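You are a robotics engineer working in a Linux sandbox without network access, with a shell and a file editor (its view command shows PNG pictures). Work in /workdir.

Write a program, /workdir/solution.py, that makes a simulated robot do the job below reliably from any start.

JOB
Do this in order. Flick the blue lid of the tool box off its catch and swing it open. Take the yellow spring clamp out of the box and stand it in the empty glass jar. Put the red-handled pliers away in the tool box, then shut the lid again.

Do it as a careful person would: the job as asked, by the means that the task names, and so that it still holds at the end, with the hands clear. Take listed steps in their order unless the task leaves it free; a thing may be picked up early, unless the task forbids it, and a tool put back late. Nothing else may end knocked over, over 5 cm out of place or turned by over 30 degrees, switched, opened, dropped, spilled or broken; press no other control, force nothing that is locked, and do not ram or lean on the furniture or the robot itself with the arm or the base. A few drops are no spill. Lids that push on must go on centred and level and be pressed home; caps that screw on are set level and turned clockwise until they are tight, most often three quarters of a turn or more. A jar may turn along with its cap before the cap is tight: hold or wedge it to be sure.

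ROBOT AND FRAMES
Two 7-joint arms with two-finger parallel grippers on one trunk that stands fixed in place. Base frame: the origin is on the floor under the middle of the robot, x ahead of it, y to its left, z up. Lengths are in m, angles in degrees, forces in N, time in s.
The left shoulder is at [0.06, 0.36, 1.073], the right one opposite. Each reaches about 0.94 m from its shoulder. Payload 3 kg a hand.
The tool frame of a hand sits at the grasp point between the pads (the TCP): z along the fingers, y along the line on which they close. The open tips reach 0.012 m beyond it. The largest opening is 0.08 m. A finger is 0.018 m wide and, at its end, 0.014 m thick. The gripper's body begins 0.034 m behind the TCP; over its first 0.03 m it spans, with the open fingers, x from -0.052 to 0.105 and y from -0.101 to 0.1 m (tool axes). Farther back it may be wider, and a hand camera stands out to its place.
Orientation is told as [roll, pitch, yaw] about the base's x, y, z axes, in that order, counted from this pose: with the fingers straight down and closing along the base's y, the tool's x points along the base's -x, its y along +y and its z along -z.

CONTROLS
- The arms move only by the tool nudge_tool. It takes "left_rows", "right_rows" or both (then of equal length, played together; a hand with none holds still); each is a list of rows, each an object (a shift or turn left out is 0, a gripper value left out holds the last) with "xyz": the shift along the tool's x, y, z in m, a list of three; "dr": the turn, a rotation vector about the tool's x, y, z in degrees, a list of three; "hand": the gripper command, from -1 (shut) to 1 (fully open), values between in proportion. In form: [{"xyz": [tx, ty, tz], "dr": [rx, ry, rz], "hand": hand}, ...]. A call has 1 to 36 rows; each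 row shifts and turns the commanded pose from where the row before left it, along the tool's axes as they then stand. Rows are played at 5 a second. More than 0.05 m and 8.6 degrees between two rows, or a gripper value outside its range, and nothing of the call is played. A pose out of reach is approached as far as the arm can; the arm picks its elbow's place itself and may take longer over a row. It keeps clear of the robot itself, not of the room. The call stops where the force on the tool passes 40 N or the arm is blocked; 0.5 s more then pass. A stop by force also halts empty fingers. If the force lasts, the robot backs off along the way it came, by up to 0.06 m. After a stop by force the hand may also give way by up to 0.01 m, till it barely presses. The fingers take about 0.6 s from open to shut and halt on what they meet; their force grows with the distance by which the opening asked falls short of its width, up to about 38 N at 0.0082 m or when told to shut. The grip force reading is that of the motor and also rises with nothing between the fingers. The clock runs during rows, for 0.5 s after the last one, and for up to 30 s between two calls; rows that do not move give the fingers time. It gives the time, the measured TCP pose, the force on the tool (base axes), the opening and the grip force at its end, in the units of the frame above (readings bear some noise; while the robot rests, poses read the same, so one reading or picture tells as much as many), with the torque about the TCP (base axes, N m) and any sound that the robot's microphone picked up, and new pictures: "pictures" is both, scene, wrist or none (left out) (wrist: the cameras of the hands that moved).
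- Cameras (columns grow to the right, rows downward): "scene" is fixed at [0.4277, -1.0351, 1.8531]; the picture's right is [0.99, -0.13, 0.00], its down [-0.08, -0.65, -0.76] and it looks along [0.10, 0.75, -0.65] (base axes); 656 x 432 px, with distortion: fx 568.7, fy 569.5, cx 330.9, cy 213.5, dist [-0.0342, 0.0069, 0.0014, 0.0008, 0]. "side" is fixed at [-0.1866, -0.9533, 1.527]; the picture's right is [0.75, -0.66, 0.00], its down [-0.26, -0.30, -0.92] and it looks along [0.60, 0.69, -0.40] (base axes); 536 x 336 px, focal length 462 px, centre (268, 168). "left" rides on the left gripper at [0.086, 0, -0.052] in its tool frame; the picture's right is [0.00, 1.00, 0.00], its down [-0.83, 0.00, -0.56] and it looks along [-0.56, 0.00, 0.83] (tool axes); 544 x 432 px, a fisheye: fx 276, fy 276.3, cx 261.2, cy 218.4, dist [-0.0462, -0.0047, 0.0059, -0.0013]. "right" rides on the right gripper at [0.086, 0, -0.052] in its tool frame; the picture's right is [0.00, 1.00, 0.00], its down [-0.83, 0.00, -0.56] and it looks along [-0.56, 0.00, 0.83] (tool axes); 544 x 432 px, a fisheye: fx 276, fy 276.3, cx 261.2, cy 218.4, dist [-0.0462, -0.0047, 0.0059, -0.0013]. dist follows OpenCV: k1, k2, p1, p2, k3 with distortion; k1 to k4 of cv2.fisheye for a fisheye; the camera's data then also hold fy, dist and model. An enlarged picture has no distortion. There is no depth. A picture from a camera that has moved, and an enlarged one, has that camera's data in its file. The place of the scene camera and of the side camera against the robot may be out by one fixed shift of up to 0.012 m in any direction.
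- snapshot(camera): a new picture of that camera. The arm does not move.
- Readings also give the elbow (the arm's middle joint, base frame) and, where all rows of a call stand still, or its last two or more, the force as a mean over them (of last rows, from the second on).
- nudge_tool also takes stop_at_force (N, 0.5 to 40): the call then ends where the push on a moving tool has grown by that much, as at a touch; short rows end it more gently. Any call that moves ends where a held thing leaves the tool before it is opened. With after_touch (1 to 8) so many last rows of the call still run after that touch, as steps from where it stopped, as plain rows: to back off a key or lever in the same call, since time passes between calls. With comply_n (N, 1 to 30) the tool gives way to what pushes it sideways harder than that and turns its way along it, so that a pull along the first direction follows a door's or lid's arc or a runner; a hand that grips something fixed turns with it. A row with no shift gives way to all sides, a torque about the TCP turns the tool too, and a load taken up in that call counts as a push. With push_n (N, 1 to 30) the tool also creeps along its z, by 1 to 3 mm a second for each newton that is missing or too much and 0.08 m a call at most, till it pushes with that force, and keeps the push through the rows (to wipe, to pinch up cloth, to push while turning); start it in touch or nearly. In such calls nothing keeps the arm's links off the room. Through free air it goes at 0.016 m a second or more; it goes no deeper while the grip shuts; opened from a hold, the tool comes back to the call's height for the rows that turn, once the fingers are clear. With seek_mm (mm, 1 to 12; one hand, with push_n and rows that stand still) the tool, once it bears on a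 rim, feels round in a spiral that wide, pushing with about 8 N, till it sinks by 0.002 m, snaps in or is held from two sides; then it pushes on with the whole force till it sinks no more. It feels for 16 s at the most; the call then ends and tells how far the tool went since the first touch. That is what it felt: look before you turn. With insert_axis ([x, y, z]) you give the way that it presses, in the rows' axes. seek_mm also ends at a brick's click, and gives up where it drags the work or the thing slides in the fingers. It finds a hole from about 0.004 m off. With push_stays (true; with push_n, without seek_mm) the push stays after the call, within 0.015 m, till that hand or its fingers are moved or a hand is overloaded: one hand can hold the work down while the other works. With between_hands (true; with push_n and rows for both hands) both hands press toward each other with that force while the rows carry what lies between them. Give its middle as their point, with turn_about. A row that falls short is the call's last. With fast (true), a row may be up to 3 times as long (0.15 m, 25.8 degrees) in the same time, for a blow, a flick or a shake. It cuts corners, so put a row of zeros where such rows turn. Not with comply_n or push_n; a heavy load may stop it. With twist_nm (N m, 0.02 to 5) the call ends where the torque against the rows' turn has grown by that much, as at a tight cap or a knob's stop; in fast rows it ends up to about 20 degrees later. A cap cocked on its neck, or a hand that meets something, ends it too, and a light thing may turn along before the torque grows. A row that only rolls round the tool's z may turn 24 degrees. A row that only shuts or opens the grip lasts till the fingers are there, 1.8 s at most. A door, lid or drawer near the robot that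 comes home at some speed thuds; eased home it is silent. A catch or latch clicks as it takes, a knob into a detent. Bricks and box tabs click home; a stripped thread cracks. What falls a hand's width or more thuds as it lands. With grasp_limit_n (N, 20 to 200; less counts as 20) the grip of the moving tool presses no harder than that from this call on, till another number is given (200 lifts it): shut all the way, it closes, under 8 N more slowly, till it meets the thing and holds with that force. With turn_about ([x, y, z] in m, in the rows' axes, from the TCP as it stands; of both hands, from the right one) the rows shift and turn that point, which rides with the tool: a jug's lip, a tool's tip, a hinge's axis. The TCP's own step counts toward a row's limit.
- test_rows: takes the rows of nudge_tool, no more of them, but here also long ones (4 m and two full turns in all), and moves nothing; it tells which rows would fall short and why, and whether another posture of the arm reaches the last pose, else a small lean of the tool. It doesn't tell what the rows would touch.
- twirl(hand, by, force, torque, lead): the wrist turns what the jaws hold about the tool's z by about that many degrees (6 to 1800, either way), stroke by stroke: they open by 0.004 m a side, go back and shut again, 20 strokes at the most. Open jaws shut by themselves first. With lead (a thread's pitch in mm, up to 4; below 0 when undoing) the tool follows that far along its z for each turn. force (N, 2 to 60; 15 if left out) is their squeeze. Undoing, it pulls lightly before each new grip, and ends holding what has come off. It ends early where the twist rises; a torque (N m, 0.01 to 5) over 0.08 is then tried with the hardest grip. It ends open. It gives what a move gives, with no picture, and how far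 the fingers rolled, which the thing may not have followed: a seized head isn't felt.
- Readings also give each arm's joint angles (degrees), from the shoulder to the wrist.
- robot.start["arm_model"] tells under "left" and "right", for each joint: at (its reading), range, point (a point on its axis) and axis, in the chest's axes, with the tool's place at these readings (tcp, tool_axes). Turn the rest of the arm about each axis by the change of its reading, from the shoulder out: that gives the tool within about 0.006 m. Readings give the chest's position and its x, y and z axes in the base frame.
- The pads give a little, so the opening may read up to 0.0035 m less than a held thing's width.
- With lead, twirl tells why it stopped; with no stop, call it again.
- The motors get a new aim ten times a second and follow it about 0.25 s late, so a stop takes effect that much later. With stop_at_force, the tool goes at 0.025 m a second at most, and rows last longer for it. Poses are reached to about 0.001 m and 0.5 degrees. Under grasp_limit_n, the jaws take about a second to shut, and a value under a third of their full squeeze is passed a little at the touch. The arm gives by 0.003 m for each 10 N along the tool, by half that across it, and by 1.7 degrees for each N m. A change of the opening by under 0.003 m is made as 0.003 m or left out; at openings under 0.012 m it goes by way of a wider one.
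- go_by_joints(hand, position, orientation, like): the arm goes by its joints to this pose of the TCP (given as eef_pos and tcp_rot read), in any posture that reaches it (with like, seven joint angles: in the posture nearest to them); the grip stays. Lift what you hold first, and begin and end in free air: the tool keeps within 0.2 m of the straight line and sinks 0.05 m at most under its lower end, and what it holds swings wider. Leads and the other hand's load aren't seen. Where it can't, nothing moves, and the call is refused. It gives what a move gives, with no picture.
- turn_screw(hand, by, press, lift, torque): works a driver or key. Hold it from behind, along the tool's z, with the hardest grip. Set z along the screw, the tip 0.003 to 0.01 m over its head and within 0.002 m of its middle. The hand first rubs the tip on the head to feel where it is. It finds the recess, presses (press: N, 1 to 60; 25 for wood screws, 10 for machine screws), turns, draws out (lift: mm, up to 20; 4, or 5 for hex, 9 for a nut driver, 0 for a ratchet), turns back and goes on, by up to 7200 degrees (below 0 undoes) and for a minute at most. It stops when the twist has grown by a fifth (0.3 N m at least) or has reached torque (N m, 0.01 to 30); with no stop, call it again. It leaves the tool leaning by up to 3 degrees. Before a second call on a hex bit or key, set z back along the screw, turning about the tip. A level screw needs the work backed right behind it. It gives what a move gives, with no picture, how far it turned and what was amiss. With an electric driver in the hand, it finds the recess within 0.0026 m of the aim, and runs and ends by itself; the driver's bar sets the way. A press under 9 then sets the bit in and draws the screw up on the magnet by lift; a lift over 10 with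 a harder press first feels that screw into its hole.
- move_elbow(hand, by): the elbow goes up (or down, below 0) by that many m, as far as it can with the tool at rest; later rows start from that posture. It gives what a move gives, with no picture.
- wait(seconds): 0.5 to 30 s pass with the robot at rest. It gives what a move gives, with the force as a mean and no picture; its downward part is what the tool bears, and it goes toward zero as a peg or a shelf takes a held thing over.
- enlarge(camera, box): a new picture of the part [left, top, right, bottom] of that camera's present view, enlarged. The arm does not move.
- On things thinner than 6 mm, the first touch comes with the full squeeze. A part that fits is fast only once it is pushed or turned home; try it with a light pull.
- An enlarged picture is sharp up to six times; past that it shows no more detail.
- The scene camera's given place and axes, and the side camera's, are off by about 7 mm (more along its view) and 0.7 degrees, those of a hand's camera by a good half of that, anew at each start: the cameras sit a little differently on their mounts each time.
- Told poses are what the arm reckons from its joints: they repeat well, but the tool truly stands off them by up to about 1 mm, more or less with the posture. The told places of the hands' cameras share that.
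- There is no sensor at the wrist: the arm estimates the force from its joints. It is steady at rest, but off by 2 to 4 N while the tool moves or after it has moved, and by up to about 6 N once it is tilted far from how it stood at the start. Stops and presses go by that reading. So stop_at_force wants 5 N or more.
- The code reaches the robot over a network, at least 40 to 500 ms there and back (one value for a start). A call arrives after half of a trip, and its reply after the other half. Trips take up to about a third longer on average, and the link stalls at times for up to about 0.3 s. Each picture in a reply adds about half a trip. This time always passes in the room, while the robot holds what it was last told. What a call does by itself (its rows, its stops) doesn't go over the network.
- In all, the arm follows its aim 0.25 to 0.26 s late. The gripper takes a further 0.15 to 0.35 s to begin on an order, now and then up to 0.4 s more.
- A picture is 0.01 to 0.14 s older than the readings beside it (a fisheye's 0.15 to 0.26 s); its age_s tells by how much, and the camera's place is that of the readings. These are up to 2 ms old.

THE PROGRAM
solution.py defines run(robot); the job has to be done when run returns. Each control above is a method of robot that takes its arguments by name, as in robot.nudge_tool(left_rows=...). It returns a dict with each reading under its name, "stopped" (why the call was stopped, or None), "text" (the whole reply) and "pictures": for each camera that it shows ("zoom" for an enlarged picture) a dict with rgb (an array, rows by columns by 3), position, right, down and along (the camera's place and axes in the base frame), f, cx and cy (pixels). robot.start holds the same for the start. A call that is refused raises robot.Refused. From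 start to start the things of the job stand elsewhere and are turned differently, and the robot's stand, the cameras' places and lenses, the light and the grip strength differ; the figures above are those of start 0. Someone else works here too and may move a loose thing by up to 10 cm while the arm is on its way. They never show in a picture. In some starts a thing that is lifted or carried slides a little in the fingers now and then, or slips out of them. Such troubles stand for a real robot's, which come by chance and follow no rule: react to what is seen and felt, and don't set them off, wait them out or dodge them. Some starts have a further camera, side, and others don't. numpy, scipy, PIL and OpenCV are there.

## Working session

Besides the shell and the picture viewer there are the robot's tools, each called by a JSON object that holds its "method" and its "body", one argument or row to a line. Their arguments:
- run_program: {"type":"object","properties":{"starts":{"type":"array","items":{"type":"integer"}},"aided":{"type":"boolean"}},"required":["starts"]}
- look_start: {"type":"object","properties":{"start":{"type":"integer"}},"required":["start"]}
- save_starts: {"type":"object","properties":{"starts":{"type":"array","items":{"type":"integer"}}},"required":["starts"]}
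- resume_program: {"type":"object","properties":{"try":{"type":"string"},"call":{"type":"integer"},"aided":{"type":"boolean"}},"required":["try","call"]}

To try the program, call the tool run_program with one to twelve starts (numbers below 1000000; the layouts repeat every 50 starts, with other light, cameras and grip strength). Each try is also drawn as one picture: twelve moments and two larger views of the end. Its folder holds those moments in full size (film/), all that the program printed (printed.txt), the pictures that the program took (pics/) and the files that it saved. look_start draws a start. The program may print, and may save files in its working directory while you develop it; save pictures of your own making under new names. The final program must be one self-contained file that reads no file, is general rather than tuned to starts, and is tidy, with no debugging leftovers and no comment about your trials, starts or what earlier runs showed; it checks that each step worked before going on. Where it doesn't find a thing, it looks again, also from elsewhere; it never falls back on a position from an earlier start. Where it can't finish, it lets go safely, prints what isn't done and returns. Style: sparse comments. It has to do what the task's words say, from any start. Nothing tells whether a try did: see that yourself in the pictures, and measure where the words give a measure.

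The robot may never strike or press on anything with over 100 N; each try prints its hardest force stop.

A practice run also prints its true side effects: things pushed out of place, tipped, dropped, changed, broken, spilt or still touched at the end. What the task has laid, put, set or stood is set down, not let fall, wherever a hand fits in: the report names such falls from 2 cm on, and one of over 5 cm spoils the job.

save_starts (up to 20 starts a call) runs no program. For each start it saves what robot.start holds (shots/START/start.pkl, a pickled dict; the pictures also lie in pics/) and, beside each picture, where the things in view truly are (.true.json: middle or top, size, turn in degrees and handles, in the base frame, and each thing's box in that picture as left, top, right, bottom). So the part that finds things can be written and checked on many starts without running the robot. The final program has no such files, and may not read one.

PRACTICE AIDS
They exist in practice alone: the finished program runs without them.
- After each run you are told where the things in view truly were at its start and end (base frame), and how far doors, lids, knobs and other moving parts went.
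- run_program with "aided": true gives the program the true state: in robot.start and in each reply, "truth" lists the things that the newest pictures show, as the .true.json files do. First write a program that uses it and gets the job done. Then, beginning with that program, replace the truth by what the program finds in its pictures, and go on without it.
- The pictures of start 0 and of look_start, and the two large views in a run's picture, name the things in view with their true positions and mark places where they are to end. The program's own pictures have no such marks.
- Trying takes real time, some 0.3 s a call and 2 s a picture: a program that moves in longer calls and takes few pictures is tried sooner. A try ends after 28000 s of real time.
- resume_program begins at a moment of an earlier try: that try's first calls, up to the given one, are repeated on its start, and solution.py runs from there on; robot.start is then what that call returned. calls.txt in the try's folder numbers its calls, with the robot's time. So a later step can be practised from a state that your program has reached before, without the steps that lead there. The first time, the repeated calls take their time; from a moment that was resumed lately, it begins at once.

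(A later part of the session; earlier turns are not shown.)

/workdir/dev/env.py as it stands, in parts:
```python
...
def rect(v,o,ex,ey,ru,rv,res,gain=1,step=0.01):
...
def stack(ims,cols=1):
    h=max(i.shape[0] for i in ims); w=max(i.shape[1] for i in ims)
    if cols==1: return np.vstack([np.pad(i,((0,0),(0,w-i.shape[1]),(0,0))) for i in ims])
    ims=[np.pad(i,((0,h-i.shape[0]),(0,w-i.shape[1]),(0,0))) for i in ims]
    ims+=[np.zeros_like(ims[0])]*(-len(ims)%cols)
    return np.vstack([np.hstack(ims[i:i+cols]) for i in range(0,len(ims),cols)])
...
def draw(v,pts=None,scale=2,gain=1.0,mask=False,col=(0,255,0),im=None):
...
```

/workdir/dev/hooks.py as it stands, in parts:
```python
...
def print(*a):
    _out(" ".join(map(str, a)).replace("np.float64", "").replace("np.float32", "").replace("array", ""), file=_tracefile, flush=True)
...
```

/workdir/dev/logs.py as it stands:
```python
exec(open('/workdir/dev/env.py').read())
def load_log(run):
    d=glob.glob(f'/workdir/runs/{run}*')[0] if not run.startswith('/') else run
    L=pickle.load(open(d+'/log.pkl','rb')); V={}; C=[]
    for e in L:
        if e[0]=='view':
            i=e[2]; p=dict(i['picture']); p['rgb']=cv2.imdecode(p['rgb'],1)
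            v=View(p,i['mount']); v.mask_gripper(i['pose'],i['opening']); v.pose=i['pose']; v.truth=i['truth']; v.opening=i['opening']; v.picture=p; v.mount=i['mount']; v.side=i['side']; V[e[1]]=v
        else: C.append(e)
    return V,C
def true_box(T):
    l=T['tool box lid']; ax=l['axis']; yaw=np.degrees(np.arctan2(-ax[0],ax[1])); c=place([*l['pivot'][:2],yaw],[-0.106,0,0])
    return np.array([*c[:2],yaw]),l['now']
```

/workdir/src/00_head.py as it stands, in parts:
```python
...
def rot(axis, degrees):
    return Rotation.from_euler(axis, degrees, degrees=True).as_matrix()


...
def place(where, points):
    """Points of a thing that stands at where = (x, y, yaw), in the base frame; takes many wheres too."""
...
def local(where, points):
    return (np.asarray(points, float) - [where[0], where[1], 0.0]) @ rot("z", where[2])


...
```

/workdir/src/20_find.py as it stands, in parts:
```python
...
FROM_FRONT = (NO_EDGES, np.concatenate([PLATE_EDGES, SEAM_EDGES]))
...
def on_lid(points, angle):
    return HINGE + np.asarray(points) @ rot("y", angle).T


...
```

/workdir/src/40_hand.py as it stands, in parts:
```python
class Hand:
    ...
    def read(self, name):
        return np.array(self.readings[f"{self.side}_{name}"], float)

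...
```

```bash
cd /workdir; cat > dev/tr.sh <<'E'
#!/bin/bash
# tr.sh run from to
grep -v '^  File\|^    [a-z_~^]\|^Traceback' /workdir/runs/$1/trace.txt | awk -v a="${2:-0}" -v b="${3:-9999}" '{ if (match($0,/^\[[0-9]+\]/)) n=substr($0,2,RLENGTH-2)+0; if (n>=a && n<=b) print }' | sed -e 's/; the commanded pose is now the measured one//; s/  */ /g; s/ (the readings are from after the stop)//' | cut -c1-${W:-260}
E
chmod +x dev/tr.sh; echo S3; dev/tr.sh 023_start3 34 ; echo S22; dev/tr.sh 023_start22 62
```

```text
S3
[34] look right lid: [0.892, 0.0, 1.038] now=104.1; clamp: [0.722, -0.023, 0.958] yaw=-175.0 tilt=26 foot=[0.914, 1.002]
 > find_held 8 ['clamp'] (([-0.0003, -0. , 0.0022]), ([-25.75 , 1.125, -0. ]), (0.6073482322692871))
 plan 1 ['right'] ('right', ([ 20., 22., 13., 92., -24., 47., 44.]), None) 0.2 s
[35] nudge right t=74.8 [0.6989, -0.0015, 1.0992] [0.1, -25.1, 1.0] F [0.7, -0.5, -2.0] op 0.0666 11.2 q [18, 22, 15, 92, -25, 47, 44]
 plan 34 ['right'] ('right', ([ -6., -8., 7., 131., 22., 37., -44.]), (30.233311821403706)) 0.5 s
[36] nudge right t=79.0 [0.6203, -0.3321, 1.0989] [-0.1, -25.1, 30.3] F [1.9, -0.5, -0.4] op 0.0666 10.8 q [-3, -8, 4, 131, 21, 37, -44]
[37] look right clamp: [0.621, -0.357, 1.069] yaw=-145.0 tilt=51 foot=[1.002, 1.136]
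 > find_jar 9 [] (([ 0.6775, -0.3904]), (0.0861804031190418))
[38] nudge right t=82.3 [0.6757, -0.3913, 1.06] [-2.3, -64.1, 32.3] F [2.3, 1.6, -3.5] op 0.0666 10.6 q [0, 2, -6, 128, 105, 34, -127]
[39] look right clamp: [0.695, -0.406, 1.03] yaw=-61.0 tilt=90 foot=[0.953, 1.107]
 > find_held 10 ['clamp'] (([-0. , -0. , 0.0023]), ([-25.75, 0.75, 0. ]), (0.5745142783164978))
[40] nudge right t=84.0 [0.6756, -0.3911, 1.0601] [-2.3, -64.1, 32.3] F [1.7, 2.1, -3.4] op 0.0666 11.0 q [0, 2, -6, 128, 105, 34, -127]
[41] look right 
 > find_held 11 ['clamp'] (([-0.0007, -0. , 0.0019]), ([-25. , 0.5624, -0.0098]), (0.5830815602302551))
[42] nudge right t=85.6 [0.6758, -0.3909, 1.0552] [-1.0, -64.8, 31.2] F [1.9, 1.3, -3.3] op 0.0666 10.6 q [0, 3, -7, 128, 106, 35, -128]
[43] nudge right t=88.5 [0.6762, -0.3915, 1.0094] [-1.1, -64.8, 31.2] F [3.6, 1.0, -1.0] op 0.0666 10.5 q [-1, 8, -7, 128, 112, 37, -135]
[44] look right clamp: [0.696, -0.406, 0.979] yaw=-51.0 tilt=91 foot=[0.902, 1.056]
 > find_jar 12 [] (([ 0.6765, -0.3914]), (0.05374292532602946))
[45] nudge right t=93.2 [0.6765, -0.3913, 0.9442] [-1.3, -65.2, 31.6] F [1.0, 1.3, -1.9] op 0.0688 0.1 q [-1, 16, -7, 128, 120, 42, -145] stopped in row 15 (right hand): the force on the tool changed by as much as was asked; the commanded pose now lies on the 
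[46] nudge right t=94.8 [0.6764, -0.3913, 0.9447] [-1.6, -65.2, 31.8] F [2.0, 1.2, -1.9] op 0.0796 0.0 q [-1, 16, -7, 128, 120, 42, -145]
[47] nudge right t=96.9 [0.633, -0.4172, 0.9449] [-1.6, -65.2, 31.8] F [1.8, -0.3, -1.9] op 0.0796 0.0 q [-4, 11, -9, 135, 117, 45, -146]
[48] look right clamp: [0.693, -0.409, 0.921] yaw=11.0 tilt=93 foot=[0.845, 0.998]; jar: [0.682, -0.39, 0.876] yaw=-93.0 tilt=0 foot=[0.82, 0.932]
[49] nudge right t=99.3 [0.6333, -0.4171, 1.0643] [-1.5, -65.1, 31.7] F [2.8, 0.7, -1.8] op 0.0796 0.1 q [-3, -4, -8, 136, 103, 38, -128]
== stow_pliers
== hover
 plan 220 ['right', 'left'] ('left', ([ 72., 49., -80., 127., 62., 35., -6.]), '') 0.7 s
 plan 54 ['right'] ('right', ([-20., -54., 5., 133., 5., 101., -61.]), None) 0.2 s
[50] nudge right t=103.0 [0.3011, -0.3995, 1.272] [-0.1, 0.1, 44.8] F [1.8, -0.7, 0.4] op 0.0796 0.0 q [-24, -54, 7, 133, 6, 101, -63]
 plan 220 ['left'] ('left', ([ 74., 63., -85., 126., 75., 46., -11.]), '') 0.4 s
[51] go_by left t=106.1 [0.513, 0.2863, 1.2891] [-19.5, -7.3, 32.3] F [-1.1, 0.8, -0.5] op 0.0799 0.0 q [15, -28, -7, 120, 7, 70, 37]
[52] go_by left t=107.9 [0.7053, 0.2507, 1.2517] [-25.0, -27.0, 27.5] F [-1.3, 0.9, -1.5] op 0.0799 0.2 q [30, -2, -20, 108, 8, 39, 26]
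[53] go_by left t=109.9 [0.6751, 0.3393, 0.9327] [-7.3, -5.9, 33.5] F [-0.3, -0.4, 0.1] op 0.0799 0.0 q [52, 29, -53, 117, 39, 42, 9]
[54] go_by left t=111.8 [0.6447, 0.4498, 0.963] [-0.1, -25.1, 39.1] F [-1.9, 0.5, -2.3] op 0.0799 0.1 q [74, 59, -84, 126, 72, 43, -10]
[55] nudge left t=112.9 [0.6447, 0.4497, 0.9625] [0.0, -25.0, 39.1] F [-1.9, 0.5, -2.3] op 0.0799 0.1 q [74, 59, -84, 126, 72, 43, -10]
[56] look left 
 > find_lying 14 ['pliers'] (([ 0.6971, 0.4873, 219. ]), (0.8836284))
[57] nudge left t=115.2 [0.6969, 0.4867, 0.8859] [0.0, -9.9, 39.1] F [-0.8, -0.1, 0.1] op 0.0799 0.1 q [50, 62, -72, 107, 68, 56, -8]
[58] look left 
 > find_lying 15 ['pliers'] (([ 0.6972, 0.4867, 219. ]), (0.9014664))
[59] nudge left t=117.2 [0.6967, 0.4872, 0.8631] [-0.1, -10.1, 39.1] F [-1.3, 0.1, 0.6] op 0.0799 0.1 q [49, 63, -69, 107, 70, 54, -9]
[60] nudge left t=119.3 [0.6973, 0.4868, 0.8356] [-0.1, -10.0, 39.1] F [-2.2, 1.6, -0.2] op 0.0799 0.0 q [48, 65, -67, 106, 72, 53, -10]
[61] nudge left t=120.3 [0.6973, 0.4868, 0.8356] [-0.1, -10.1, 39.1] F [-2.5, 1.8, 0.1] op 0.0799 0.1 q [48, 65, -67, 106, 72, 53, -10]
[62] nudge left t=122.9 [0.6973, 0.4869, 0.8357] [-0.1, -10.0, 39.1] F [-2.4, 1.6, 0.0] op 0.0526 38.5 q [48, 65, -67, 106, 72, 53, -10]
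[63] nudge left t=124.9 [0.6968, 0.487, 0.885] [-0.1, -10.0, 39.1] F [-0.3, 1.0, -3.5] op 0.0526 37.9 q [50, 62, -72, 107, 68, 56, -9]
[64] nudge left t=126.9 [0.6503, 0.4494, 0.9621] [0.2, -24.9, 38.8] F [-1.0, 3.3, -3.4] op 0.0526 38.1 q [73, 59, -83, 125, 71, 43, -9]
[65] look left pliers: [0.633, 0.447, 0.95] yaw=-141.0 tilt=14 foot=[0.921, 0.978]
 > find_held 16 ['pliers'] (([ 0.0271, 0.0002, -0.0006]), ([34.25 , 0.375, -0. ]), (0.595032062625885))
 plan 180 ['left'] ('left', ([ 46., 41., -20., 71., -23., 63., 85.]), None) 0.3 s
[66] go_by left t=130.1 [0.6958, 0.313, 0.9625] [7.6, -16.2, 34.0] F [-1.8, 1.6, -4.5] op 0.0526 37.9 q [71, 49, -73, 110, 40, 50, 18]
[67] go_by left t=131.9 [0.7185, 0.2018, 1.0298] [15.3, -22.1, 32.2] F [-3.3, 1.0, -1.4] op 0.0526 37.8 q [69, 42, -64, 94, 12, 60, 44]
[68] go_by left t=133.6 [0.7373, 0.1078, 1.002] [14.2, -27.9, 33.6] F [-1.4, 1.3, -2.7] op 0.0526 38.2 q [57, 42, -41, 82, -6, 62, 65]
[69] go_by left t=135.2 [0.7517, 0.0145, 1.0368] [0.1, -34.3, 43.3] F [-1.9, 1.9, -3.7] op 0.0526 38.5 q [46, 41, -19, 71, -23, 63, 85]
[70] look left pliers: [0.737, 0.012, 1.021] yaw=-137.0 tilt=24 foot=[0.978, 1.064]
 > fit_box 17 [] (([ 0.7334, -0.0002, 3.8018]), (104.98483693416449), (0.55))
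[71] look left 
 > find_held 18 ['pliers'] (([ 0.0216, -0. , -0.0017]), ([24.247 , 2.8068, 0.0652]), (0.8319899712562561))
 plan 180 ['left'] ('left', ([ 40., 42., -14., 67., -15., 64., 77.]), None) 0.3 s
[72] nudge left t=138.2 [0.7565, 0.0135, 1.0291] [0.1, -24.2, 40.7] F [-1.9, 0.9, -1.6] op 0.0526 37.6 q [40, 42, -14, 67, -15, 64, 77]
[73] nudge left t=141.4 [0.7561, 0.0128, 0.8658] [-0.5, -24.4, 41.0] F [-11.5, 3.1, 11.1] op 0.0504 30.4 q [40, 53, -14, 73, -16, 48, 83]
[74] nudge left t=142.5 [0.7561, 0.0128, 0.8655] [-0.9, -24.3, 41.1] F [-12.6, 4.5, 18.9] op 0.0504 38.1 q [40, 53, -14, 73, -16, 48, 83]
[75] nudge left t=144.2 [0.7576, 0.0156, 0.8468] [1.0, -24.4, 39.4] F [-2.9, 1.5, -0.8] op 0.013 38.2 q [40, 55, -14, 72, -16, 48, 82] stopped in row 1 (left hand): the held thing left the tool
<run_path>.Trouble: the left arm stopped in row 1 (left hand): the held thing left the tool

S22
[62] nudge left t=124.5 [0.646, 0.4718, 0.8339] [-0.1, -0.1, 99.3] F [-2.0, 1.3, 0.6] op 0.08 0.0 q [-127, -67, 108, 111, 73, 66, 48]
[63] nudge left t=125.5 [0.646, 0.472, 0.8339] [-0.1, -0.2, 99.3] F [-3.4, 1.1, 0.4] op 0.08 0.0 q [-127, -67, 108, 111, 73, 66, 48]
[64] nudge left t=127.6 [0.6459, 0.472, 0.8339] [-0.1, -0.2, 99.3] F [-3.4, 1.3, 0.4] op 0.0527 26.7 q [-127, -67, 108, 111, 73, 66, 48]
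[65] nudge left t=129.6 [0.6452, 0.4717, 0.8843] [-0.1, -0.2, 99.4] F [-1.3, 1.4, -2.5] op 0.0527 26.7 q [-125, -64, 102, 112, 69, 70, 49]
[66] nudge left t=131.4 [0.6458, 0.4714, 0.974] [-0.1, -0.2, 99.3] F [-0.2, 2.4, -3.9] op 0.0527 26.6 q [-122, -59, 94, 110, 62, 77, 52]
[67] look left pliers: [0.641, 0.453, 0.968] yaw=-81.0 tilt=1 foot=[0.959, 0.976]
 > find_held 16 ['pliers'] (([-0.0007, -0. , 0.006 ]), ([2.25 , 0.5625, 0. ]), (0.659668521976471))
 plan 180 ['left'] ('left', ([-111., -61., 104., 73., 56., 85., 44.]), None) 0.4 s
[68] nudge left t=137.0 [0.7164, 0.0538, 1.0279] [-0.1, -2.2, 43.2] F [-2.8, 1.4, -2.9] op 0.0527 25.6 q [-111, -60, 104, 73, 56, 85, 44]
[69] look left pliers: [0.698, 0.047, 1.021] yaw=-137.0 tilt=2 foot=[1.011, 1.031]
 > fit_box 17 [] (([0.7145, 0.0501, 0.4548]), (105.0), (1.0))
[70] look left pliers: [0.698, 0.048, 1.021] yaw=-137.0 tilt=2 foot=[1.011, 1.031]
 > find_held 18 ['pliers'] (([-0. , -0. , 0.0045]), ([1.25 , 0.1874, 0.0098]), (0.9511839366912842))
 plan 180 ['left'] ('left', ([-112., -61., 105., 71., 56., 86., 44.]), None) 0.4 s
[71] nudge left t=139.5 [0.7179, 0.0501, 1.0265] [0.1, -1.1, 42.7] F [-0.6, 2.5, -3.5] op 0.0527 25.8 q [-112, -60, 105, 71, 56, 86, 44]
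[72] nudge left t=142.7 [0.7184, 0.0495, 0.8564] [0.1, -1.2, 42.7] F [-1.1, -1.2, -2.0] op 0.0527 26.0 q [-112, -71, 114, 78, 64, 72, 41]
[73] nudge left t=144.9 [0.7187, 0.0499, 0.838] [0.1, -1.1, 42.7] F [-2.1, 2.2, -0.3] op 0.0527 25.8 q [-113, -72, 115, 77, 65, 70, 40] stopped in row 6 (left hand): the force on the tool changed by as much as was asked; the commanded pose now lies on the row'
[74] nudge left t=146.5 [0.7187, 0.0499, 0.838] [0.1, -1.1, 42.7] F [-1.4, 1.8, 0.1] op 0.0688 0.1 q [-113, -72, 115, 77, 65, 70, 40]
[75] nudge left t=147.9 [0.7174, 0.0496, 0.8662] [0.1, -1.1, 42.7] F [-1.5, 1.4, -0.1] op 0.0688 0.2 q [-112, -70, 113, 78, 64, 72, 41]
[76] nudge left t=149.9 [0.7176, 0.0502, 1.0264] [0.0, -1.2, 42.7] F [-2.5, 1.1, 0.3] op 0.0688 0.0 q [-112, -60, 105, 72, 56, 86, 44]
[77] look left pliers: [0.7, 0.044, 0.832] yaw=-138.0 tilt=1 foot=[0.822, 0.841]; box: [0.717, 0.05, 0.881] yaw=-90.0 tilt=0 foot=[0.82, 0.943]
 > find_lying 19 ['pliers'] (([ 0.7157, 0.0503, 222.5 ]), (0.9585248))
== shut_lid
 plan 4 ['right', 'left'] ('right', ([ 4., 45., 43., 68., -110., 43., -88.]), 0.15) 1.6 s
 plan 54 ['left'] ('left', ([-61., -45., 34., 120., 23., 98., -32.]), None) 0.2 s
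[78] nudge left t=156.7 [0.4196, 0.4002, 1.2696] [0.1, -0.2, 0.0] F [-1.7, 2.1, -1.5] op 0.0688 0.0 q [-62, -46, 34, 120, 24, 99, -33]
 plan 4 ['right'] ('right', ([ 4., 45., 43., 68., -110., 43., -88.]), 0.15) 0.8 s
[79] nudge right t=162.5 [0.8239, 0.054, 1.1807] [0.3, 73.9, -178.9] F [-1.2, -2.1, 3.3] op 0.0795 0.0 q [7, 44, 38, 68, -107, 41, -88]
[80] nudge right t=163.5 [0.8266, 0.0499, 1.1797] [0.0, 74.0, -179.8] F [-0.2, -0.5, 3.0] op 0.0795 0.2 q [7, 44, 38, 68, -107, 41, -88]
[81] nudge right t=164.7 [0.8265, 0.0499, 1.1799] [0.0, 74.0, -179.7] F [-0.3, -0.6, 3.1] op 0.0795 0.0 q [7, 44, 38, 68, -107, 41, -88]
[82] look right 
 > fit_box 20 [] (([0.7189, 0.0505, 0.2261]), (104.8294085993176), (0.76))
== pinch_tab
[83] nudge right t=166.5 [0.8559, 0.0509, 1.1621] [-0.2, 74.4, -180.0] F [0.0, -1.2, 3.1] op 0.0795 0.0 q [10, 51, 37, 58, -107, 40, -91]
[84] nudge right t=168.3 [0.8752, 0.0544, 1.1546] [-0.1, 74.0, -178.7] F [-13.8, -3.1, 2.9] op 0.0795 0.3 q [12, 58, 37, 48, -106, 37, -97]
[85] nudge right t=170.3 [0.8772, 0.0534, 1.1561] [-1.5, 74.1, 178.7] F [-6.2, 2.4, 3.5] op 0.0 19.5 q [12, 58, 37, 47, -105, 38, -97]
<run_path>.Trouble: the fingers missed the lid's tab
```

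```bash
cd /workdir && echo S43; dev/tr.sh 023_start43 0 ; echo S45; dev/tr.sh 023_start45 48; echo S27; dev/tr.sh 023_start27 26; echo S2; dev/tr.sh 023_start2 50
```

```text
S43
== survey
 > find_shut_box [] (([ 0.525 , -0.4469, -45. ]), (0.71245533))
 > find_jar [] (([ 0.1569, -0.7561]), (0.03822206457455953))
 > find_lying ['pliers'] (([ 0.8698, -0.055 , 184.75 ]), (0.5381525))
== open_lid
 plan 5 ['right', 'left'] ('left', ([ 94., 37., -29., 106., -146., 47., -6.]), None) 1.6 s
 plan 54 ['right'] ('right', ([ -7., -54., -1., 133., -1., 101., -53.]), None) 0.2 s
[1] nudge right t=4.9 [0.2995, -0.4006, 1.2693] [-0.2, 0.3, 45.3] F [1.0, -0.6, 0.7] op 0.08 0.0 q [-6, -54, -2, 134, -2, 101, -52]
 plan 5 ['left'] ('left', ([ 88., 35., -21., 107., -147., 49., -9.]), None) 0.6 s
[2] go_by left t=7.5 [0.4725, -0.0858, 1.2607] [28.1, -22.8, -18.1] F [0.3, 0.7, -0.6] op 0.08 0.1 q [65, 9, -7, 85, -34, 90, 47]
[3] go_by left t=9.1 [0.5268, -0.1311, 1.1569] [68.0, -14.0, -63.8] F [1.8, 0.6, -1.2] op 0.08 0.1 q [80, 17, -22, 100, -69, 69, 35]
[4] go_by left t=10.8 [0.4908, -0.2389, 1.0983] [91.9, 33.7, -97.7] F [2.7, 0.1, -1.1] op 0.08 0.1 q [84, 26, -22, 104, -108, 59, 13]
[5] go_by left t=12.6 [0.39, -0.3126, 0.9652] [-86.8, 89.8, 48.3] F [3.2, -1.0, 0.4] op 0.08 0.1 q [86, 35, -20, 107, -148, 50, -10]
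[6] nudge left t=14.6 [0.3904, -0.3125, 0.9647] [-56.4, 89.9, 78.6] F [2.9, -2.3, -0.1] op 0.0 30.8 q [86, 35, -20, 107, -148, 50, -10]
[7] look left lid: [0.515, -0.445, 0.987] now=-0.0; jar: [0.125, -0.807, 0.876] yaw=-148.0 tilt=0 foot=[0.82, 0.932]; pliers: [0.87, -0.046, 0.828] yaw=-176.0 tilt=1 foot=[0.818, 0.837]; box: [0.516, -0.445, 0.881] yaw=-135.0 tilt=0 foot=[0.82, 0.943]
 > fit_box 1 [] (([ 0.517 , -0.4472, -44.7094]), (-0.20774797666864853), (0.8))
== flick
[8] nudge left t=16.4 [0.4213, -0.3517, 0.8845] [-84.7, 90.0, 50.7] F [2.3, -1.5, -1.0] op 0.0 30.8 q [81, 51, -17, 92, -146, 50, -9]
[9] nudge left t=18.0 [0.4354, -0.3662, 0.8852] [-74.4, 90.0, 60.9] F [0.1, 0.9, 0.0] op 0.0 31.4 q [80, 54, -17, 86, -146, 47, -10]
[10] nudge left t=19.0 [0.4376, -0.3679, 0.973] [-23.0, 89.6, 112.2] F [0.8, -2.1, -3.9] op 0.0 31.2 q [80, 44, -18, 88, -146, 41, -14]
[11] nudge left t=21.4 [0.4359, -0.3668, 0.9517] [173.9, 89.4, -50.8] F [1.8, -0.9, -1.0] op 0.0 31.2 q [80, 46, -17, 89, -146, 44, -12] stopped in row 9 (left hand): the force on the tool changed by as much as was asked; the commanded pose now lies on the row
[12] nudge left t=22.8 [0.3819, -0.3128, 0.9657] [-24.1, 89.5, 111.0] F [2.3, -2.2, -1.1] op 0.0 31.0 q [85, 34, -17, 108, -147, 50, -12]
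[13] look left lid: [0.519, -0.448, 0.99] now=1.9; clamp: [0.502, -0.463, 0.835] yaw=135.0 tilt=0 foot=[0.823, 0.848]; box: [0.518, -0.448, 0.881] yaw=-135.0 tilt=0 foot=[0.82, 0.943]
 > fit_box 2 [] (([ 0.5171, -0.4478, -43.6824]), (1.8812010875709517), (0.5))
 plan 4 ['right', 'left'] None 1.2 s
 ~~~~~~~~~~^^^^^^^^^^^^^^^^^^^^^^^^^^^^^^^^^^^^^^
 ~~~~~~~~~~~~~~^^^^^^^^^^^^^^^^^
 ~~~~~~~~~~~^^^^^^^^^^^^^^^^^^^^^^^^^^^^^^^^^^^^^^^^^^^^^^^^^^^^^^^^
<run_path>.OutOfReach: no arm can get there without touching something

S45
[48] nudge right t=85.5 [0.6287, -0.4933, 1.0622] [-1.2, -65.2, 16.1] F [0.9, 1.9, -2.4] op 0.0677 9.5 q [75, 42, -100, 139, 124, 64, -112]
[49] look right clamp: [0.646, -0.51, 1.027] yaw=-43.0 tilt=92 foot=[0.949, 1.104]
 > find_held 11 ['clamp'] (([0.0017, 0. , 0.0029]), ([-25.25 , 0.5625, -0.0139]), (0.5580386930465697))
[50] nudge right t=87.0 [0.6286, -0.4932, 1.0576] [-1.9, -64.8, 16.7] F [0.7, 0.1, -1.0] op 0.0677 10.1 q [74, 42, -99, 139, 124, 63, -112]
[51] nudge right t=89.7 [0.6285, -0.4931, 1.0126] [-1.7, -64.8, 16.6] F [0.3, 0.7, -3.0] op 0.068 10.1 q [69, 42, -91, 140, 129, 64, -118]
[52] look right clamp: [0.645, -0.51, 0.977] yaw=-69.0 tilt=90 foot=[0.9, 1.054]; jar: [0.632, -0.491, 0.876] yaw=-105.0 tilt=0 foot=[0.82, 0.933]
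 > find_jar 12 [] (([ 0.6301, -0.4932]), (0.056776678562164305))
[53] nudge right t=94.1 [0.6279, -0.4946, 0.9453] [-1.0, -64.7, 16.0] F [1.5, -0.4, -1.0] op 0.0662 6.6 q [59, 44, -79, 139, 137, 67, -124] stopped in row 15 (right hand): the force on the tool changed by as much as was asked; the commanded pose now lies on th
[54] nudge right t=95.3 [0.6286, -0.4954, 0.9454] [-1.8, -65.0, 16.7] F [2.5, -1.1, -3.2] op 0.0799 0.0 q [59, 44, -79, 139, 137, 67, -125]
[55] nudge right t=97.0 [0.5804, -0.5074, 0.9448] [-1.8, -65.0, 16.8] F [2.4, 0.5, -0.6] op 0.0799 0.1 q [62, 42, -85, 147, 135, 71, -128]
[56] look right clamp: [0.645, -0.513, 0.916] yaw=-24.0 tilt=95 foot=[0.838, 0.993]; jar: [0.637, -0.492, 0.876] yaw=-106.0 tilt=0 foot=[0.82, 0.932]
[57] nudge right t=99.2 [0.5792, -0.5074, 1.0655] [-1.6, -64.7, 16.4] F [2.1, 0.9, -1.9] op 0.0799 0.0 q [80, 44, -109, 146, 120, 68, -113]
== stow_pliers
== hover
 plan 220 ['right', 'left'] None 0.1 s
== rake
 plan 40 ['right', 'left'] ('left', ([ 52., 7., -44., 127., 45., 53., -112.]), None) 0.6 s
 plan 54 ['right'] ('right', ([ 95., 59., -139., 118., 37., 109., -48.]), None) 0.2 s
[58] nudge right t=103.0 [0.4199, -0.3995, 1.2688] [-0.1, -0.3, -0.3] F [1.2, -1.3, 0.4] op 0.0799 0.1 q [92, 62, -139, 118, 38, 111, -49]
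 plan 40 ['left'] ('left', ([ 52., 7., -44., 127., 45., 53., -112.]), None) 0.5 s
[59] go_by left t=105.4 [0.3566, 0.2707, 1.2406] [-7.4, 6.8, 14.0] F [-2.0, 1.0, 1.1] op 0.0799 0.0 q [4, -42, 4, 132, 12, 94, 22]
[60] go_by left t=107.0 [0.408, 0.2419, 1.2015] [-17.9, 5.1, -13.8] F [-1.6, 0.1, -0.4] op 0.0799 0.0 q [8, -31, 1, 130, 18, 88, -6]
[61] go_by left t=108.7 [0.4537, 0.2144, 1.1504] [-25.9, -3.7, -37.3] F [-2.0, 0.0, 0.8] op 0.0799 0.0 q [14, -20, -4, 129, 23, 81, -34]
[62] go_by left t=110.5 [0.5261, 0.1956, 1.072] [-24.2, -25.2, -60.3] F [-1.5, 0.4, 0.4] op 0.0799 0.1 q [32, -7, -23, 128, 34, 67, -73]
[63] go_by left t=112.4 [0.5857, 0.2103, 0.988] [-0.2, -30.2, -90.5] F [-0.9, 0.8, 0.4] op 0.0799 0.1 q [48, 7, -40, 127, 45, 53, -112]
[64] nudge left t=114.0 [0.5855, 0.2102, 0.9882] [0.1, -29.8, -90.6] F [-0.5, 0.9, -0.6] op 0.04 0.0 q [48, 7, -40, 127, 44, 52, -111]
[65] nudge left t=115.3 [0.5849, 0.21, 0.9506] [0.2, -29.8, -90.7] F [-3.2, 2.6, 1.5] op 0.0396 0.1 q [51, 12, -42, 128, 51, 51, -117] stops so far: 1, the hardest at 52 N stopped in row 3 (left hand): the force on the tool passed its limit at 52 N
 ~~~~~~~~~^^^^^^^^^^^^^^^^^^^^^^^^^^^^^^
 ~~~~~~~~~~^^^^^^^^^^^^^^^^^^^^^^^^^^
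 ~~~~~~~~~~^^^^^^^^^^^^^^^^^^^^^^^^^^^^^^^^^^^^^^^^^^^^^^^^^^^^^^^^^^^^^^^^^
 ~~~~~~~~~~~~~~^^^^^^^^^^^^^^^^^
 ~~~~~~~~~~~^^^^^^^^^^^^^^^^^^^^^^^^^^^^^^^^^^^^^^^^^^^^^^^^^^^^^^^^
<run_path>.OutOfReach: no arm can get there without touching something

During handling of the above exception, another exception occurred:

 ~~~~~~~~~~~~~~~~^^
<run_path>.Trouble: the left arm stopped in row 3 (left hand): the force on the tool passed its limit at 52 N

S27
[26] look right 
 > fit_box 5 [] (([ 0.6645, -0.0011, 0.2353]), (105.0103217916983), (0.7857142857142857))
 > find_lying 5 ['clamp'] (([ 0.6983, -0.0022, 180.25 ]), (0.6027275))
== hover
 plan 22 ['right'] ('right', ([-100., -81., 85., 81., 82., 91., -2.]), '') 0.3 s
[27] nudge right t=63.1 [0.6858, -0.0016, 0.9794] [-0.2, -5.1, 0.4] F [-1.6, 1.5, 0.3] op 0.0798 0.1 q [-100, -80, 86, 81, 81, 90, -2]
[28] nudge right t=64.2 [0.6859, -0.002, 0.9796] [-0.3, -5.1, 0.3] F [-1.6, 2.0, -0.2] op 0.0798 0.1 q [-100, -80, 86, 81, 81, 90, -2]
[29] look right 
 > find_lying 6 ['clamp'] (([ 0.6975, -0.0024, 179.75 ]), (0.64010245))
[30] nudge right t=66.5 [0.6977, -0.0019, 0.8902] [-0.2, -5.0, -0.2] F [-1.7, 1.9, 1.6] op 0.0798 0.1 q [-102, -84, 94, 80, 84, 82, -2]
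[31] look right 
 > find_lying 7 ['clamp'] (([ 0.6973, -0.002 , 179.375 ]), (0.6117355))
[32] nudge right t=68.5 [0.6898, -0.0015, 0.8678] [-0.2, -5.0, -0.7] F [-0.8, 0.6, 0.1] op 0.0798 0.1 q [-101, -84, 96, 82, 83, 79, -2]
[33] nudge right t=70.5 [0.6904, -0.0018, 0.8408] [-0.2, -5.0, -0.6] F [1.2, 3.0, 0.5] op 0.0798 0.1 q [-101, -83, 101, 82, 82, 75, -1]
[34] nudge right t=72.0 [0.6973, -0.0012, 0.8408] [-0.2, -5.0, -0.6] F [-0.5, 2.9, 0.0] op 0.0798 0.0 q [-103, -84, 101, 80, 81, 75, -1]
[35] nudge right t=73.7 [0.6975, -0.0015, 0.8406] [-0.3, -5.0, -0.7] F [-1.3, 2.7, 0.6] op 0.0616 11.5 q [-103, -84, 101, 80, 81, 75, -1] stopped in row 2 (right hand): the held thing left the tool
[36] nudge right t=74.8 [0.6976, -0.0014, 0.8406] [-0.3, -5.0, -0.7] F [-1.2, 2.3, 0.5] op 0.0616 11.6 q [-103, -84, 101, 80, 81, 75, -1] stopped in row 2 (right hand): the held thing left the tool
[37] nudge right t=75.9 [0.6969, -0.0016, 0.8598] [-0.2, -5.1, -0.7] F [-2.4, 1.6, -1.3] op 0.0614 11.3 q [-102, -82, 100, 80, 80, 76, -1] stopped in row 3 (right hand): the held thing left the tool
 ~~~~~~~~~~~~~~~^^
<run_path>.Trouble: the right arm stopped in row 3 (right hand): the held thing left the tool

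S2
[50] nudge right t=86.8 [0.6001, -0.4891, 1.0647] [-3.1, -70.6, 17.8] F [0.6, 3.1, 1.8] op 0.0802 0.1 q [-2, -8, -16, 141, 121, 34, -141]
== stow_pliers
== hover
 plan 220 ['right', 'left'] ('left', ([ -2., -2., 5., 148., 103., 24., 51.]), '') 0.6 s
 plan 54 ['right'] ('right', ([-23., -55., 7., 133., 5., 101., -63.]), None) 0.2 s
[51] nudge right t=90.6 [0.3, -0.399, 1.2723] [0.0, 0.3, 44.9] F [0.5, 0.5, 0.9] op 0.0802 0.0 q [-24, -54, 8, 133, 6, 102, -64]
 plan 220 ['left'] ('left', ([ -2., -2., 5., 148., 103., 24., 51.]), '') 0.4 s
[52] nudge left t=94.8 [0.5402, 0.3339, 0.9353] [-0.1, 44.9, 143.4] F [3.5, -1.6, 1.4] op 0.0802 0.1 q [-4, -2, 6, 148, 103, 24, 51]
[53] nudge left t=95.6 [0.5407, 0.3339, 0.9349] [-0.1, 44.8, 143.3] F [3.1, -1.2, 0.7] op 0.0802 0.0 q [-4, -2, 6, 148, 103, 24, 51]
[54] look left 
 > find_lying 14 ['pliers'] (([ 0.6257, 0.2737, 168.75 ]), (0.97172505))
[55] nudge left t=97.4 [0.6248, 0.2749, 0.8862] [0.0, 44.7, 143.8] F [1.0, -1.5, -0.1] op 0.0802 0.0 q [1, 17, 9, 129, 113, 18, 44]
[56] look left 
 > find_lying 15 ['pliers'] (([ 0.626, 0.273, 168.375]), (0.98727715))
[57] nudge left t=98.6 [0.6252, 0.2748, 0.8637] [0.0, 44.9, 143.8] F [1.3, -1.0, 2.3] op 0.0802 0.0 q [1, 20, 8, 128, 118, 19, 39]
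[58] nudge left t=100.4 [0.6251, 0.2743, 0.8362] [0.0, 44.8, 143.8] F [2.1, -1.3, 1.7] op 0.0802 0.0 q [2, 24, 7, 126, 122, 20, 34]
[59] nudge left t=101.1 [0.6251, 0.2747, 0.8354] [0.0, 44.8, 143.8] F [2.1, -1.6, 2.0] op 0.0802 0.1 q [2, 24, 7, 126, 122, 20, 34]
[60] nudge left t=103.0 [0.6251, 0.2759, 0.837] [-0.4, 44.9, 143.5] F [2.3, -0.5, 3.3] op 0.0589 35.9 q [2, 24, 7, 126, 122, 20, 33]
[61] nudge left t=104.3 [0.6246, 0.275, 0.8544] [-0.2, 44.8, 143.6] F [1.3, -0.8, -0.3] op 0.0 28.9 q [2, 22, 8, 128, 119, 19, 37] stopped in row 3 (left hand): the held thing left the tool
 ~~~~~~~~~~~~~~~~^^
 ~~~~~~~~~^^^^^^^^^^^^^^^^^^^^^^^^^^^^^^
<run_path>.Trouble: the left arm stopped in row 3 (left hand): the held thing left the tool
```

```bash
cd /workdir && cat > /tmp/t.py <<'E'
exec(open('/workdir/dev/logs.py').read())
ims=[]
for run in ['022_start0','023_start3','023_start22','023_start43','023_start45','023_start27','023_start2']:
    V,C=load_log(run)
    for name,tag,a,out in C:
        if name=='fit_box':
            v=V[tag]; w,ang=true_box(v.truth); kind={60:'front',48:'x'}.get(len(a[2][1]),'')
            kind='above' if len(a[2][0]) else ('front' if len(a[2][1])==len(FROM_FRONT[1]) else 'over')
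            print(run,tag,v.side,kind,'err mm',(local(w,[*out[0][:2],0])[:2]*1000).round(1),'yaw',round(out[0][2]-w[2],1),'lid',round(out[1]-ang,1),'agree',round(out[2],2),'mount',(v.mount*[1e3,1e3,1e3,1,1,1]).round(1))
            if (run,tag) in (('022_start0',4),('022_start0',5),('023_start3',17),('023_start22',20)):
                pts=place(w,np.concatenate([a[2][0],on_lid(a[2][1],ang)])[:,0])
                ims.append(draw(v,pts,scale=1.8,gain=1.5))
cv2.imwrite('/tmp/a.png',stack(ims,2))
E
python /tmp/t.py
```

```text
022_start0 1 left front err mm [0.5 1.2] yaw -0.3 lid 0.1 agree 0.8 mount [ 2.5 -0.7 -1.1  0.   0.   0.3]
022_start0 2 left front err mm [-0.1  0. ] yaw -0.1 lid -0.0 agree 0.78 mount [ 2.5 -0.7 -1.1  0.   0.   0.3]
022_start0 3 left front err mm [0.2 0.2] yaw 0.0 lid 0.1 agree 0.68 mount [ 2.5 -0.7 -1.1  0.   0.   0.3]
022_start0 4 left over err mm [3.8 2.3] yaw -0.2 lid -1.0 agree 0.82 mount [ 2.5 -0.7 -1.1  0.   0.   0.3]
022_start0 5 right above err mm [-3.5  2.5] yaw 0.2 lid 1.3 agree 0.83 mount [-0.7  3.2 -4.1  0.   0.  -0.1]
022_start0 17 left above err mm [-1.1  7.2] yaw -0.2 lid 1.1 agree 0.76 mount [ 2.5 -0.7 -1.1  0.   0.   0.3]
022_start0 20 left over err mm [2.9 2.3] yaw -0.1 lid -0.9 agree 0.79 mount [ 2.5 -0.7 -1.1  0.   0.   0.3]
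022_start0 21 left front err mm [ 1.9 -0.5] yaw -0.3 lid -0.2 agree 0.8 mount [ 2.5 -0.7 -1.1  0.   0.   0.3]
023_start3 1 right front err mm [ 1.9 -0.1] yaw 0.2 lid -0.5 agree 0.8 mount [-3.  -0.5  2.7  0.   0.   0.7]
023_start3 2 right front err mm [-2.  -0.2] yaw 0.3 lid -0.1 agree 0.77 mount [-3.  -0.5  2.7  0.   0.   0.7]
023_start3 3 right front err mm [-1.9 -0.2] yaw 0.3 lid 0.1 agree 0.7 mount [-3.  -0.5  2.7  0.   0.   0.7]
023_start3 4 right over err mm [3.  0.8] yaw 0.2 lid -1.3 agree 0.7 mount [-3.  -0.5  2.7  0.   0.   0.7]
023_start3 5 right above err mm [0.1 0.5] yaw 0.5 lid 1.1 agree 0.83 mount [-3.  -0.5  2.7  0.   0.   0.7]
023_start3 17 left above err mm [14.4  1.8] yaw 3.2 lid 0.9 agree 0.55 mount [1.  0.4 1.8 0.  0.  0. ]
023_start22 1 left front err mm [-1.   0.4] yaw 0.1 lid 0.1 agree 0.8 mount [-2.6  5.  -9.2  0.   0.   0.2]
023_start22 2 left front err mm [-1.4  0.3] yaw 0.5 lid -0.0 agree 0.77 mount [-2.6  5.  -9.2  0.   0.   0.2]
023_start22 3 left front err mm [-0.9  0.4] yaw 0.2 lid 0.0 agree 0.57 mount [-2.6  5.  -9.2  0.   0.   0.2]
023_start22 4 left over err mm [0.3 0.8] yaw 0.2 lid -0.4 agree 0.54 mount [-2.6  5.  -9.2  0.   0.   0.2]
023_start22 5 right above err mm [-3.1  4. ] yaw 0.7 lid 0.1 agree 0.76 mount [-1.3 -4.  -2.3  0.   0.  -0.1]
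023_start22 17 left above err mm [-2.5  0.1] yaw 0.5 lid 0.0 agree 1.0 mount [-2.6  5.  -9.2  0.   0.   0.2]
023_start22 20 right over err mm [1.9 0.5] yaw 0.2 lid -0.2 agree 0.76 mount [-1.3 -4.  -2.3  0.   0.  -0.1]
023_start43 1 left front err mm [ 2.2 -0.8] yaw 0.3 lid -0.2 agree 0.8 mount [-2.5 -0.9  3.6  0.   0.   0.3]
023_start43 2 left front err mm [-1.6 -1.2] yaw 1.3 lid -0.0 agree 0.5 mount [-2.5 -0.9  3.6  0.   0.   0.3]
023_start45 1 right front err mm [-0.6 -2.2] yaw -0.0 lid 0.1 agree 0.8 mount [ 2.9 -1.5  3.8  0.   0.  -0.1]
023_start45 2 right front err mm [-0.3 -2. ] yaw -0.1 lid -0.0 agree 0.65 mount [ 2.9 -1.5  3.8  0.   0.  -0.1]
023_start45 3 right front err mm [-0.1 -2.1] yaw 0.0 lid -0.0 agree 0.7 mount [ 2.9 -1.5  3.8  0.   0.  -0.1]
023_start45 4 right over err mm [ 1.7 -0.9] yaw -0.1 lid -0.7 agree 0.75 mount [ 2.9 -1.5  3.8  0.   0.  -0.1]
023_start45 5 right above err mm [-2.1  0.2] yaw 0.1 lid 0.0 agree 0.69 mount [ 2.9 -1.5  3.8  0.   0.  -0.1]
023_start27 1 right front err mm [-1.6 -0.8] yaw 0.1 lid 0.5 agree 0.8 mount [-1.4 -2.5 -1.1  0.   0.   0. ]
023_start27 2 right front err mm [-2.2 -0.4] yaw 0.1 lid 0.3 agree 0.7 mount [-1.4 -2.5 -1.1  0.   0.   0. ]
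023_start27 3 right front err mm [-1.5 -0.5] yaw -0.0 lid 0.4 agree 0.62 mount [-1.4 -2.5 -1.1  0.   0.   0. ]
023_start27 4 right over err mm [2.5 1.6] yaw 0.2 lid -0.7 agree 0.75 mount [-1.4 -2.5 -1.1  0.   0.   0. ]
023_start27 5 right above err mm [-2.5  0.9] yaw 0.2 lid 0.0 agree 0.79 mount [-1.4 -2.5 -1.1  0.   0.   0. ]
023_start2 1 right front err mm [-1.3 -1.1] yaw -0.2 lid 0.6 agree 0.8 mount [4.2 0.5 1.8 0.  0.  0.1]
023_start2 2 right front err mm [-1.2 -1.5] yaw -0.4 lid 0.5 agree 0.68 mount [4.2 0.5 1.8 0.  0.  0.1]
023_start2 3 right front err mm [-1.1 -0.8] yaw -0.2 lid 0.5 agree 0.7 mount [4.2 0.5 1.8 0.  0.  0.1]
023_start2 4 right over err mm [1.6 0.6] yaw 0.0 lid -0.7 agree 0.68 mount [4.2 0.5 1.8 0.  0.  0.1]
023_start2 5 right above err mm [-4.1  1.5] yaw 0.1 lid 0.0 agree 0.87 mount [4.2 0.5 1.8 0.  0.  0.1]
```

View /tmp/a.png

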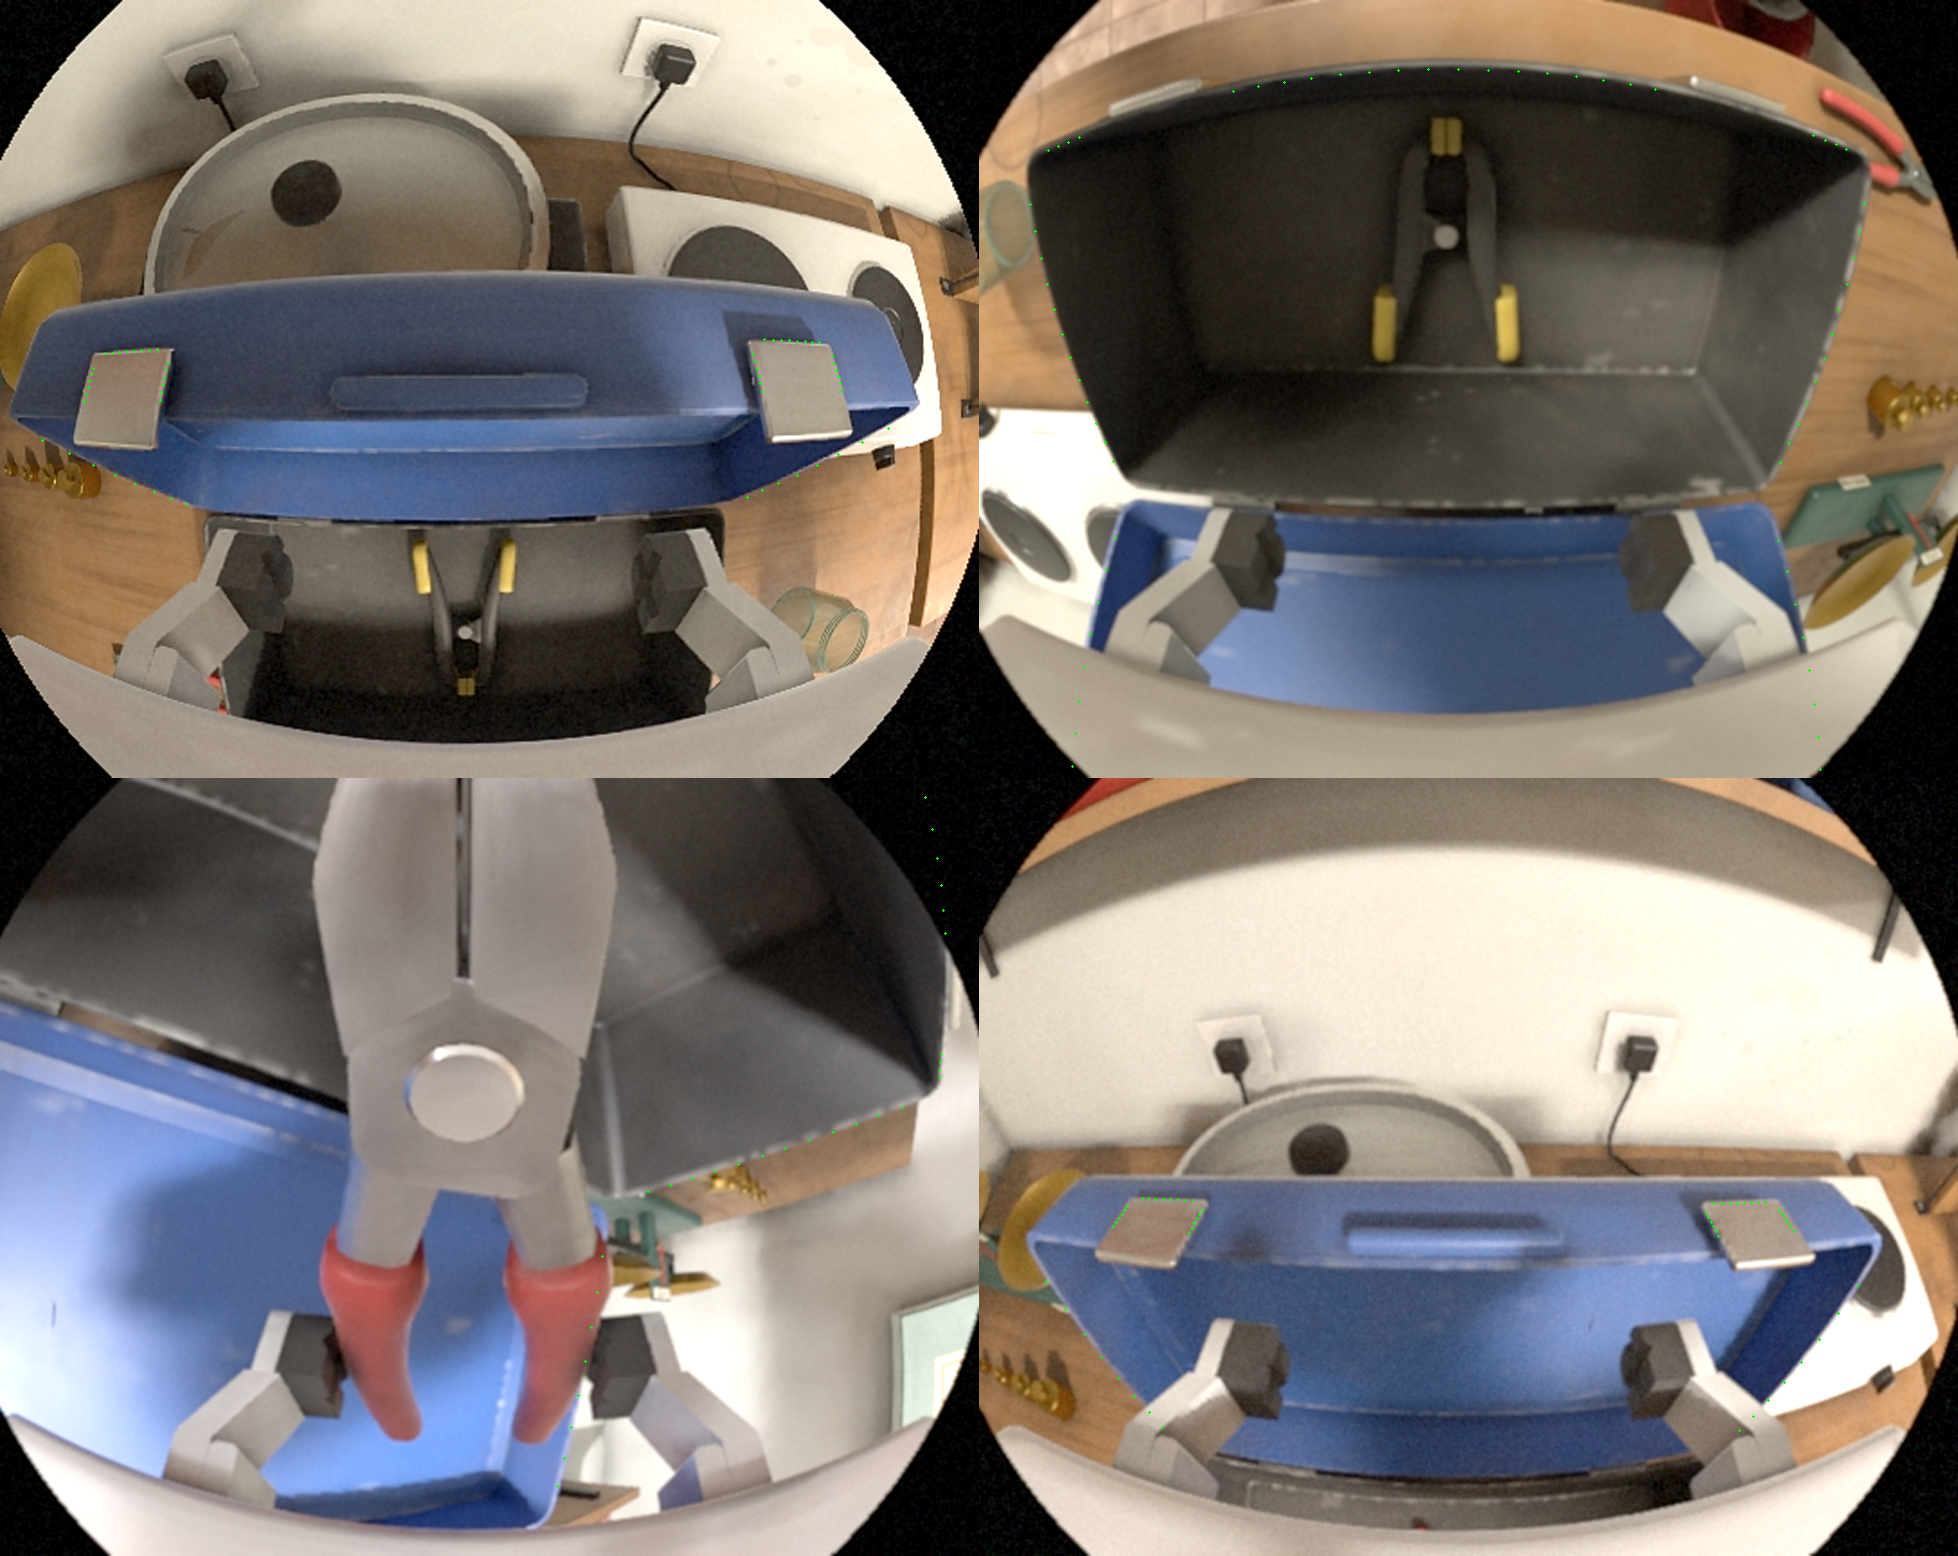

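```bash
cd /workdir && cat > /tmp/t.py <<'E'
exec(open('/workdir/dev/logs.py').read())
ims=[]
for run,tag in [('022_start0',1),('022_start0',3),('023_start45',3),('022_start0',4),('023_start22',20),('023_start27',4)]:
    V,C=load_log(run); v=V[tag]; w,ang=true_box(v.truth)
    o=place(w,on_lid([-0.2147,0,0],ang)); ey=rot('z',w[2])@[0,1,0]; ez=rot('z',w[2])@rot('y',ang)@[0,0,1]
    a=rect(v,o,ey,ez,(0.15,0.07),(0.035,-0.03),0.0002,1.5); b=rect(v,o,ey,ez,(-0.07,-0.15),(0.035,-0.03),0.0002,1.5)
    o=place(w,on_lid([-0.2150,0,0],ang))
    c=rect(v,o,ey,ez,(0.05,-0.05),(0.035,-0.03),0.0002,1.5)
    ims.append(np.hstack([a,c,b]))
cv2.imwrite('/tmp/a.png',stack(ims))
E
python /tmp/t.py
```

```text
(no output)
```

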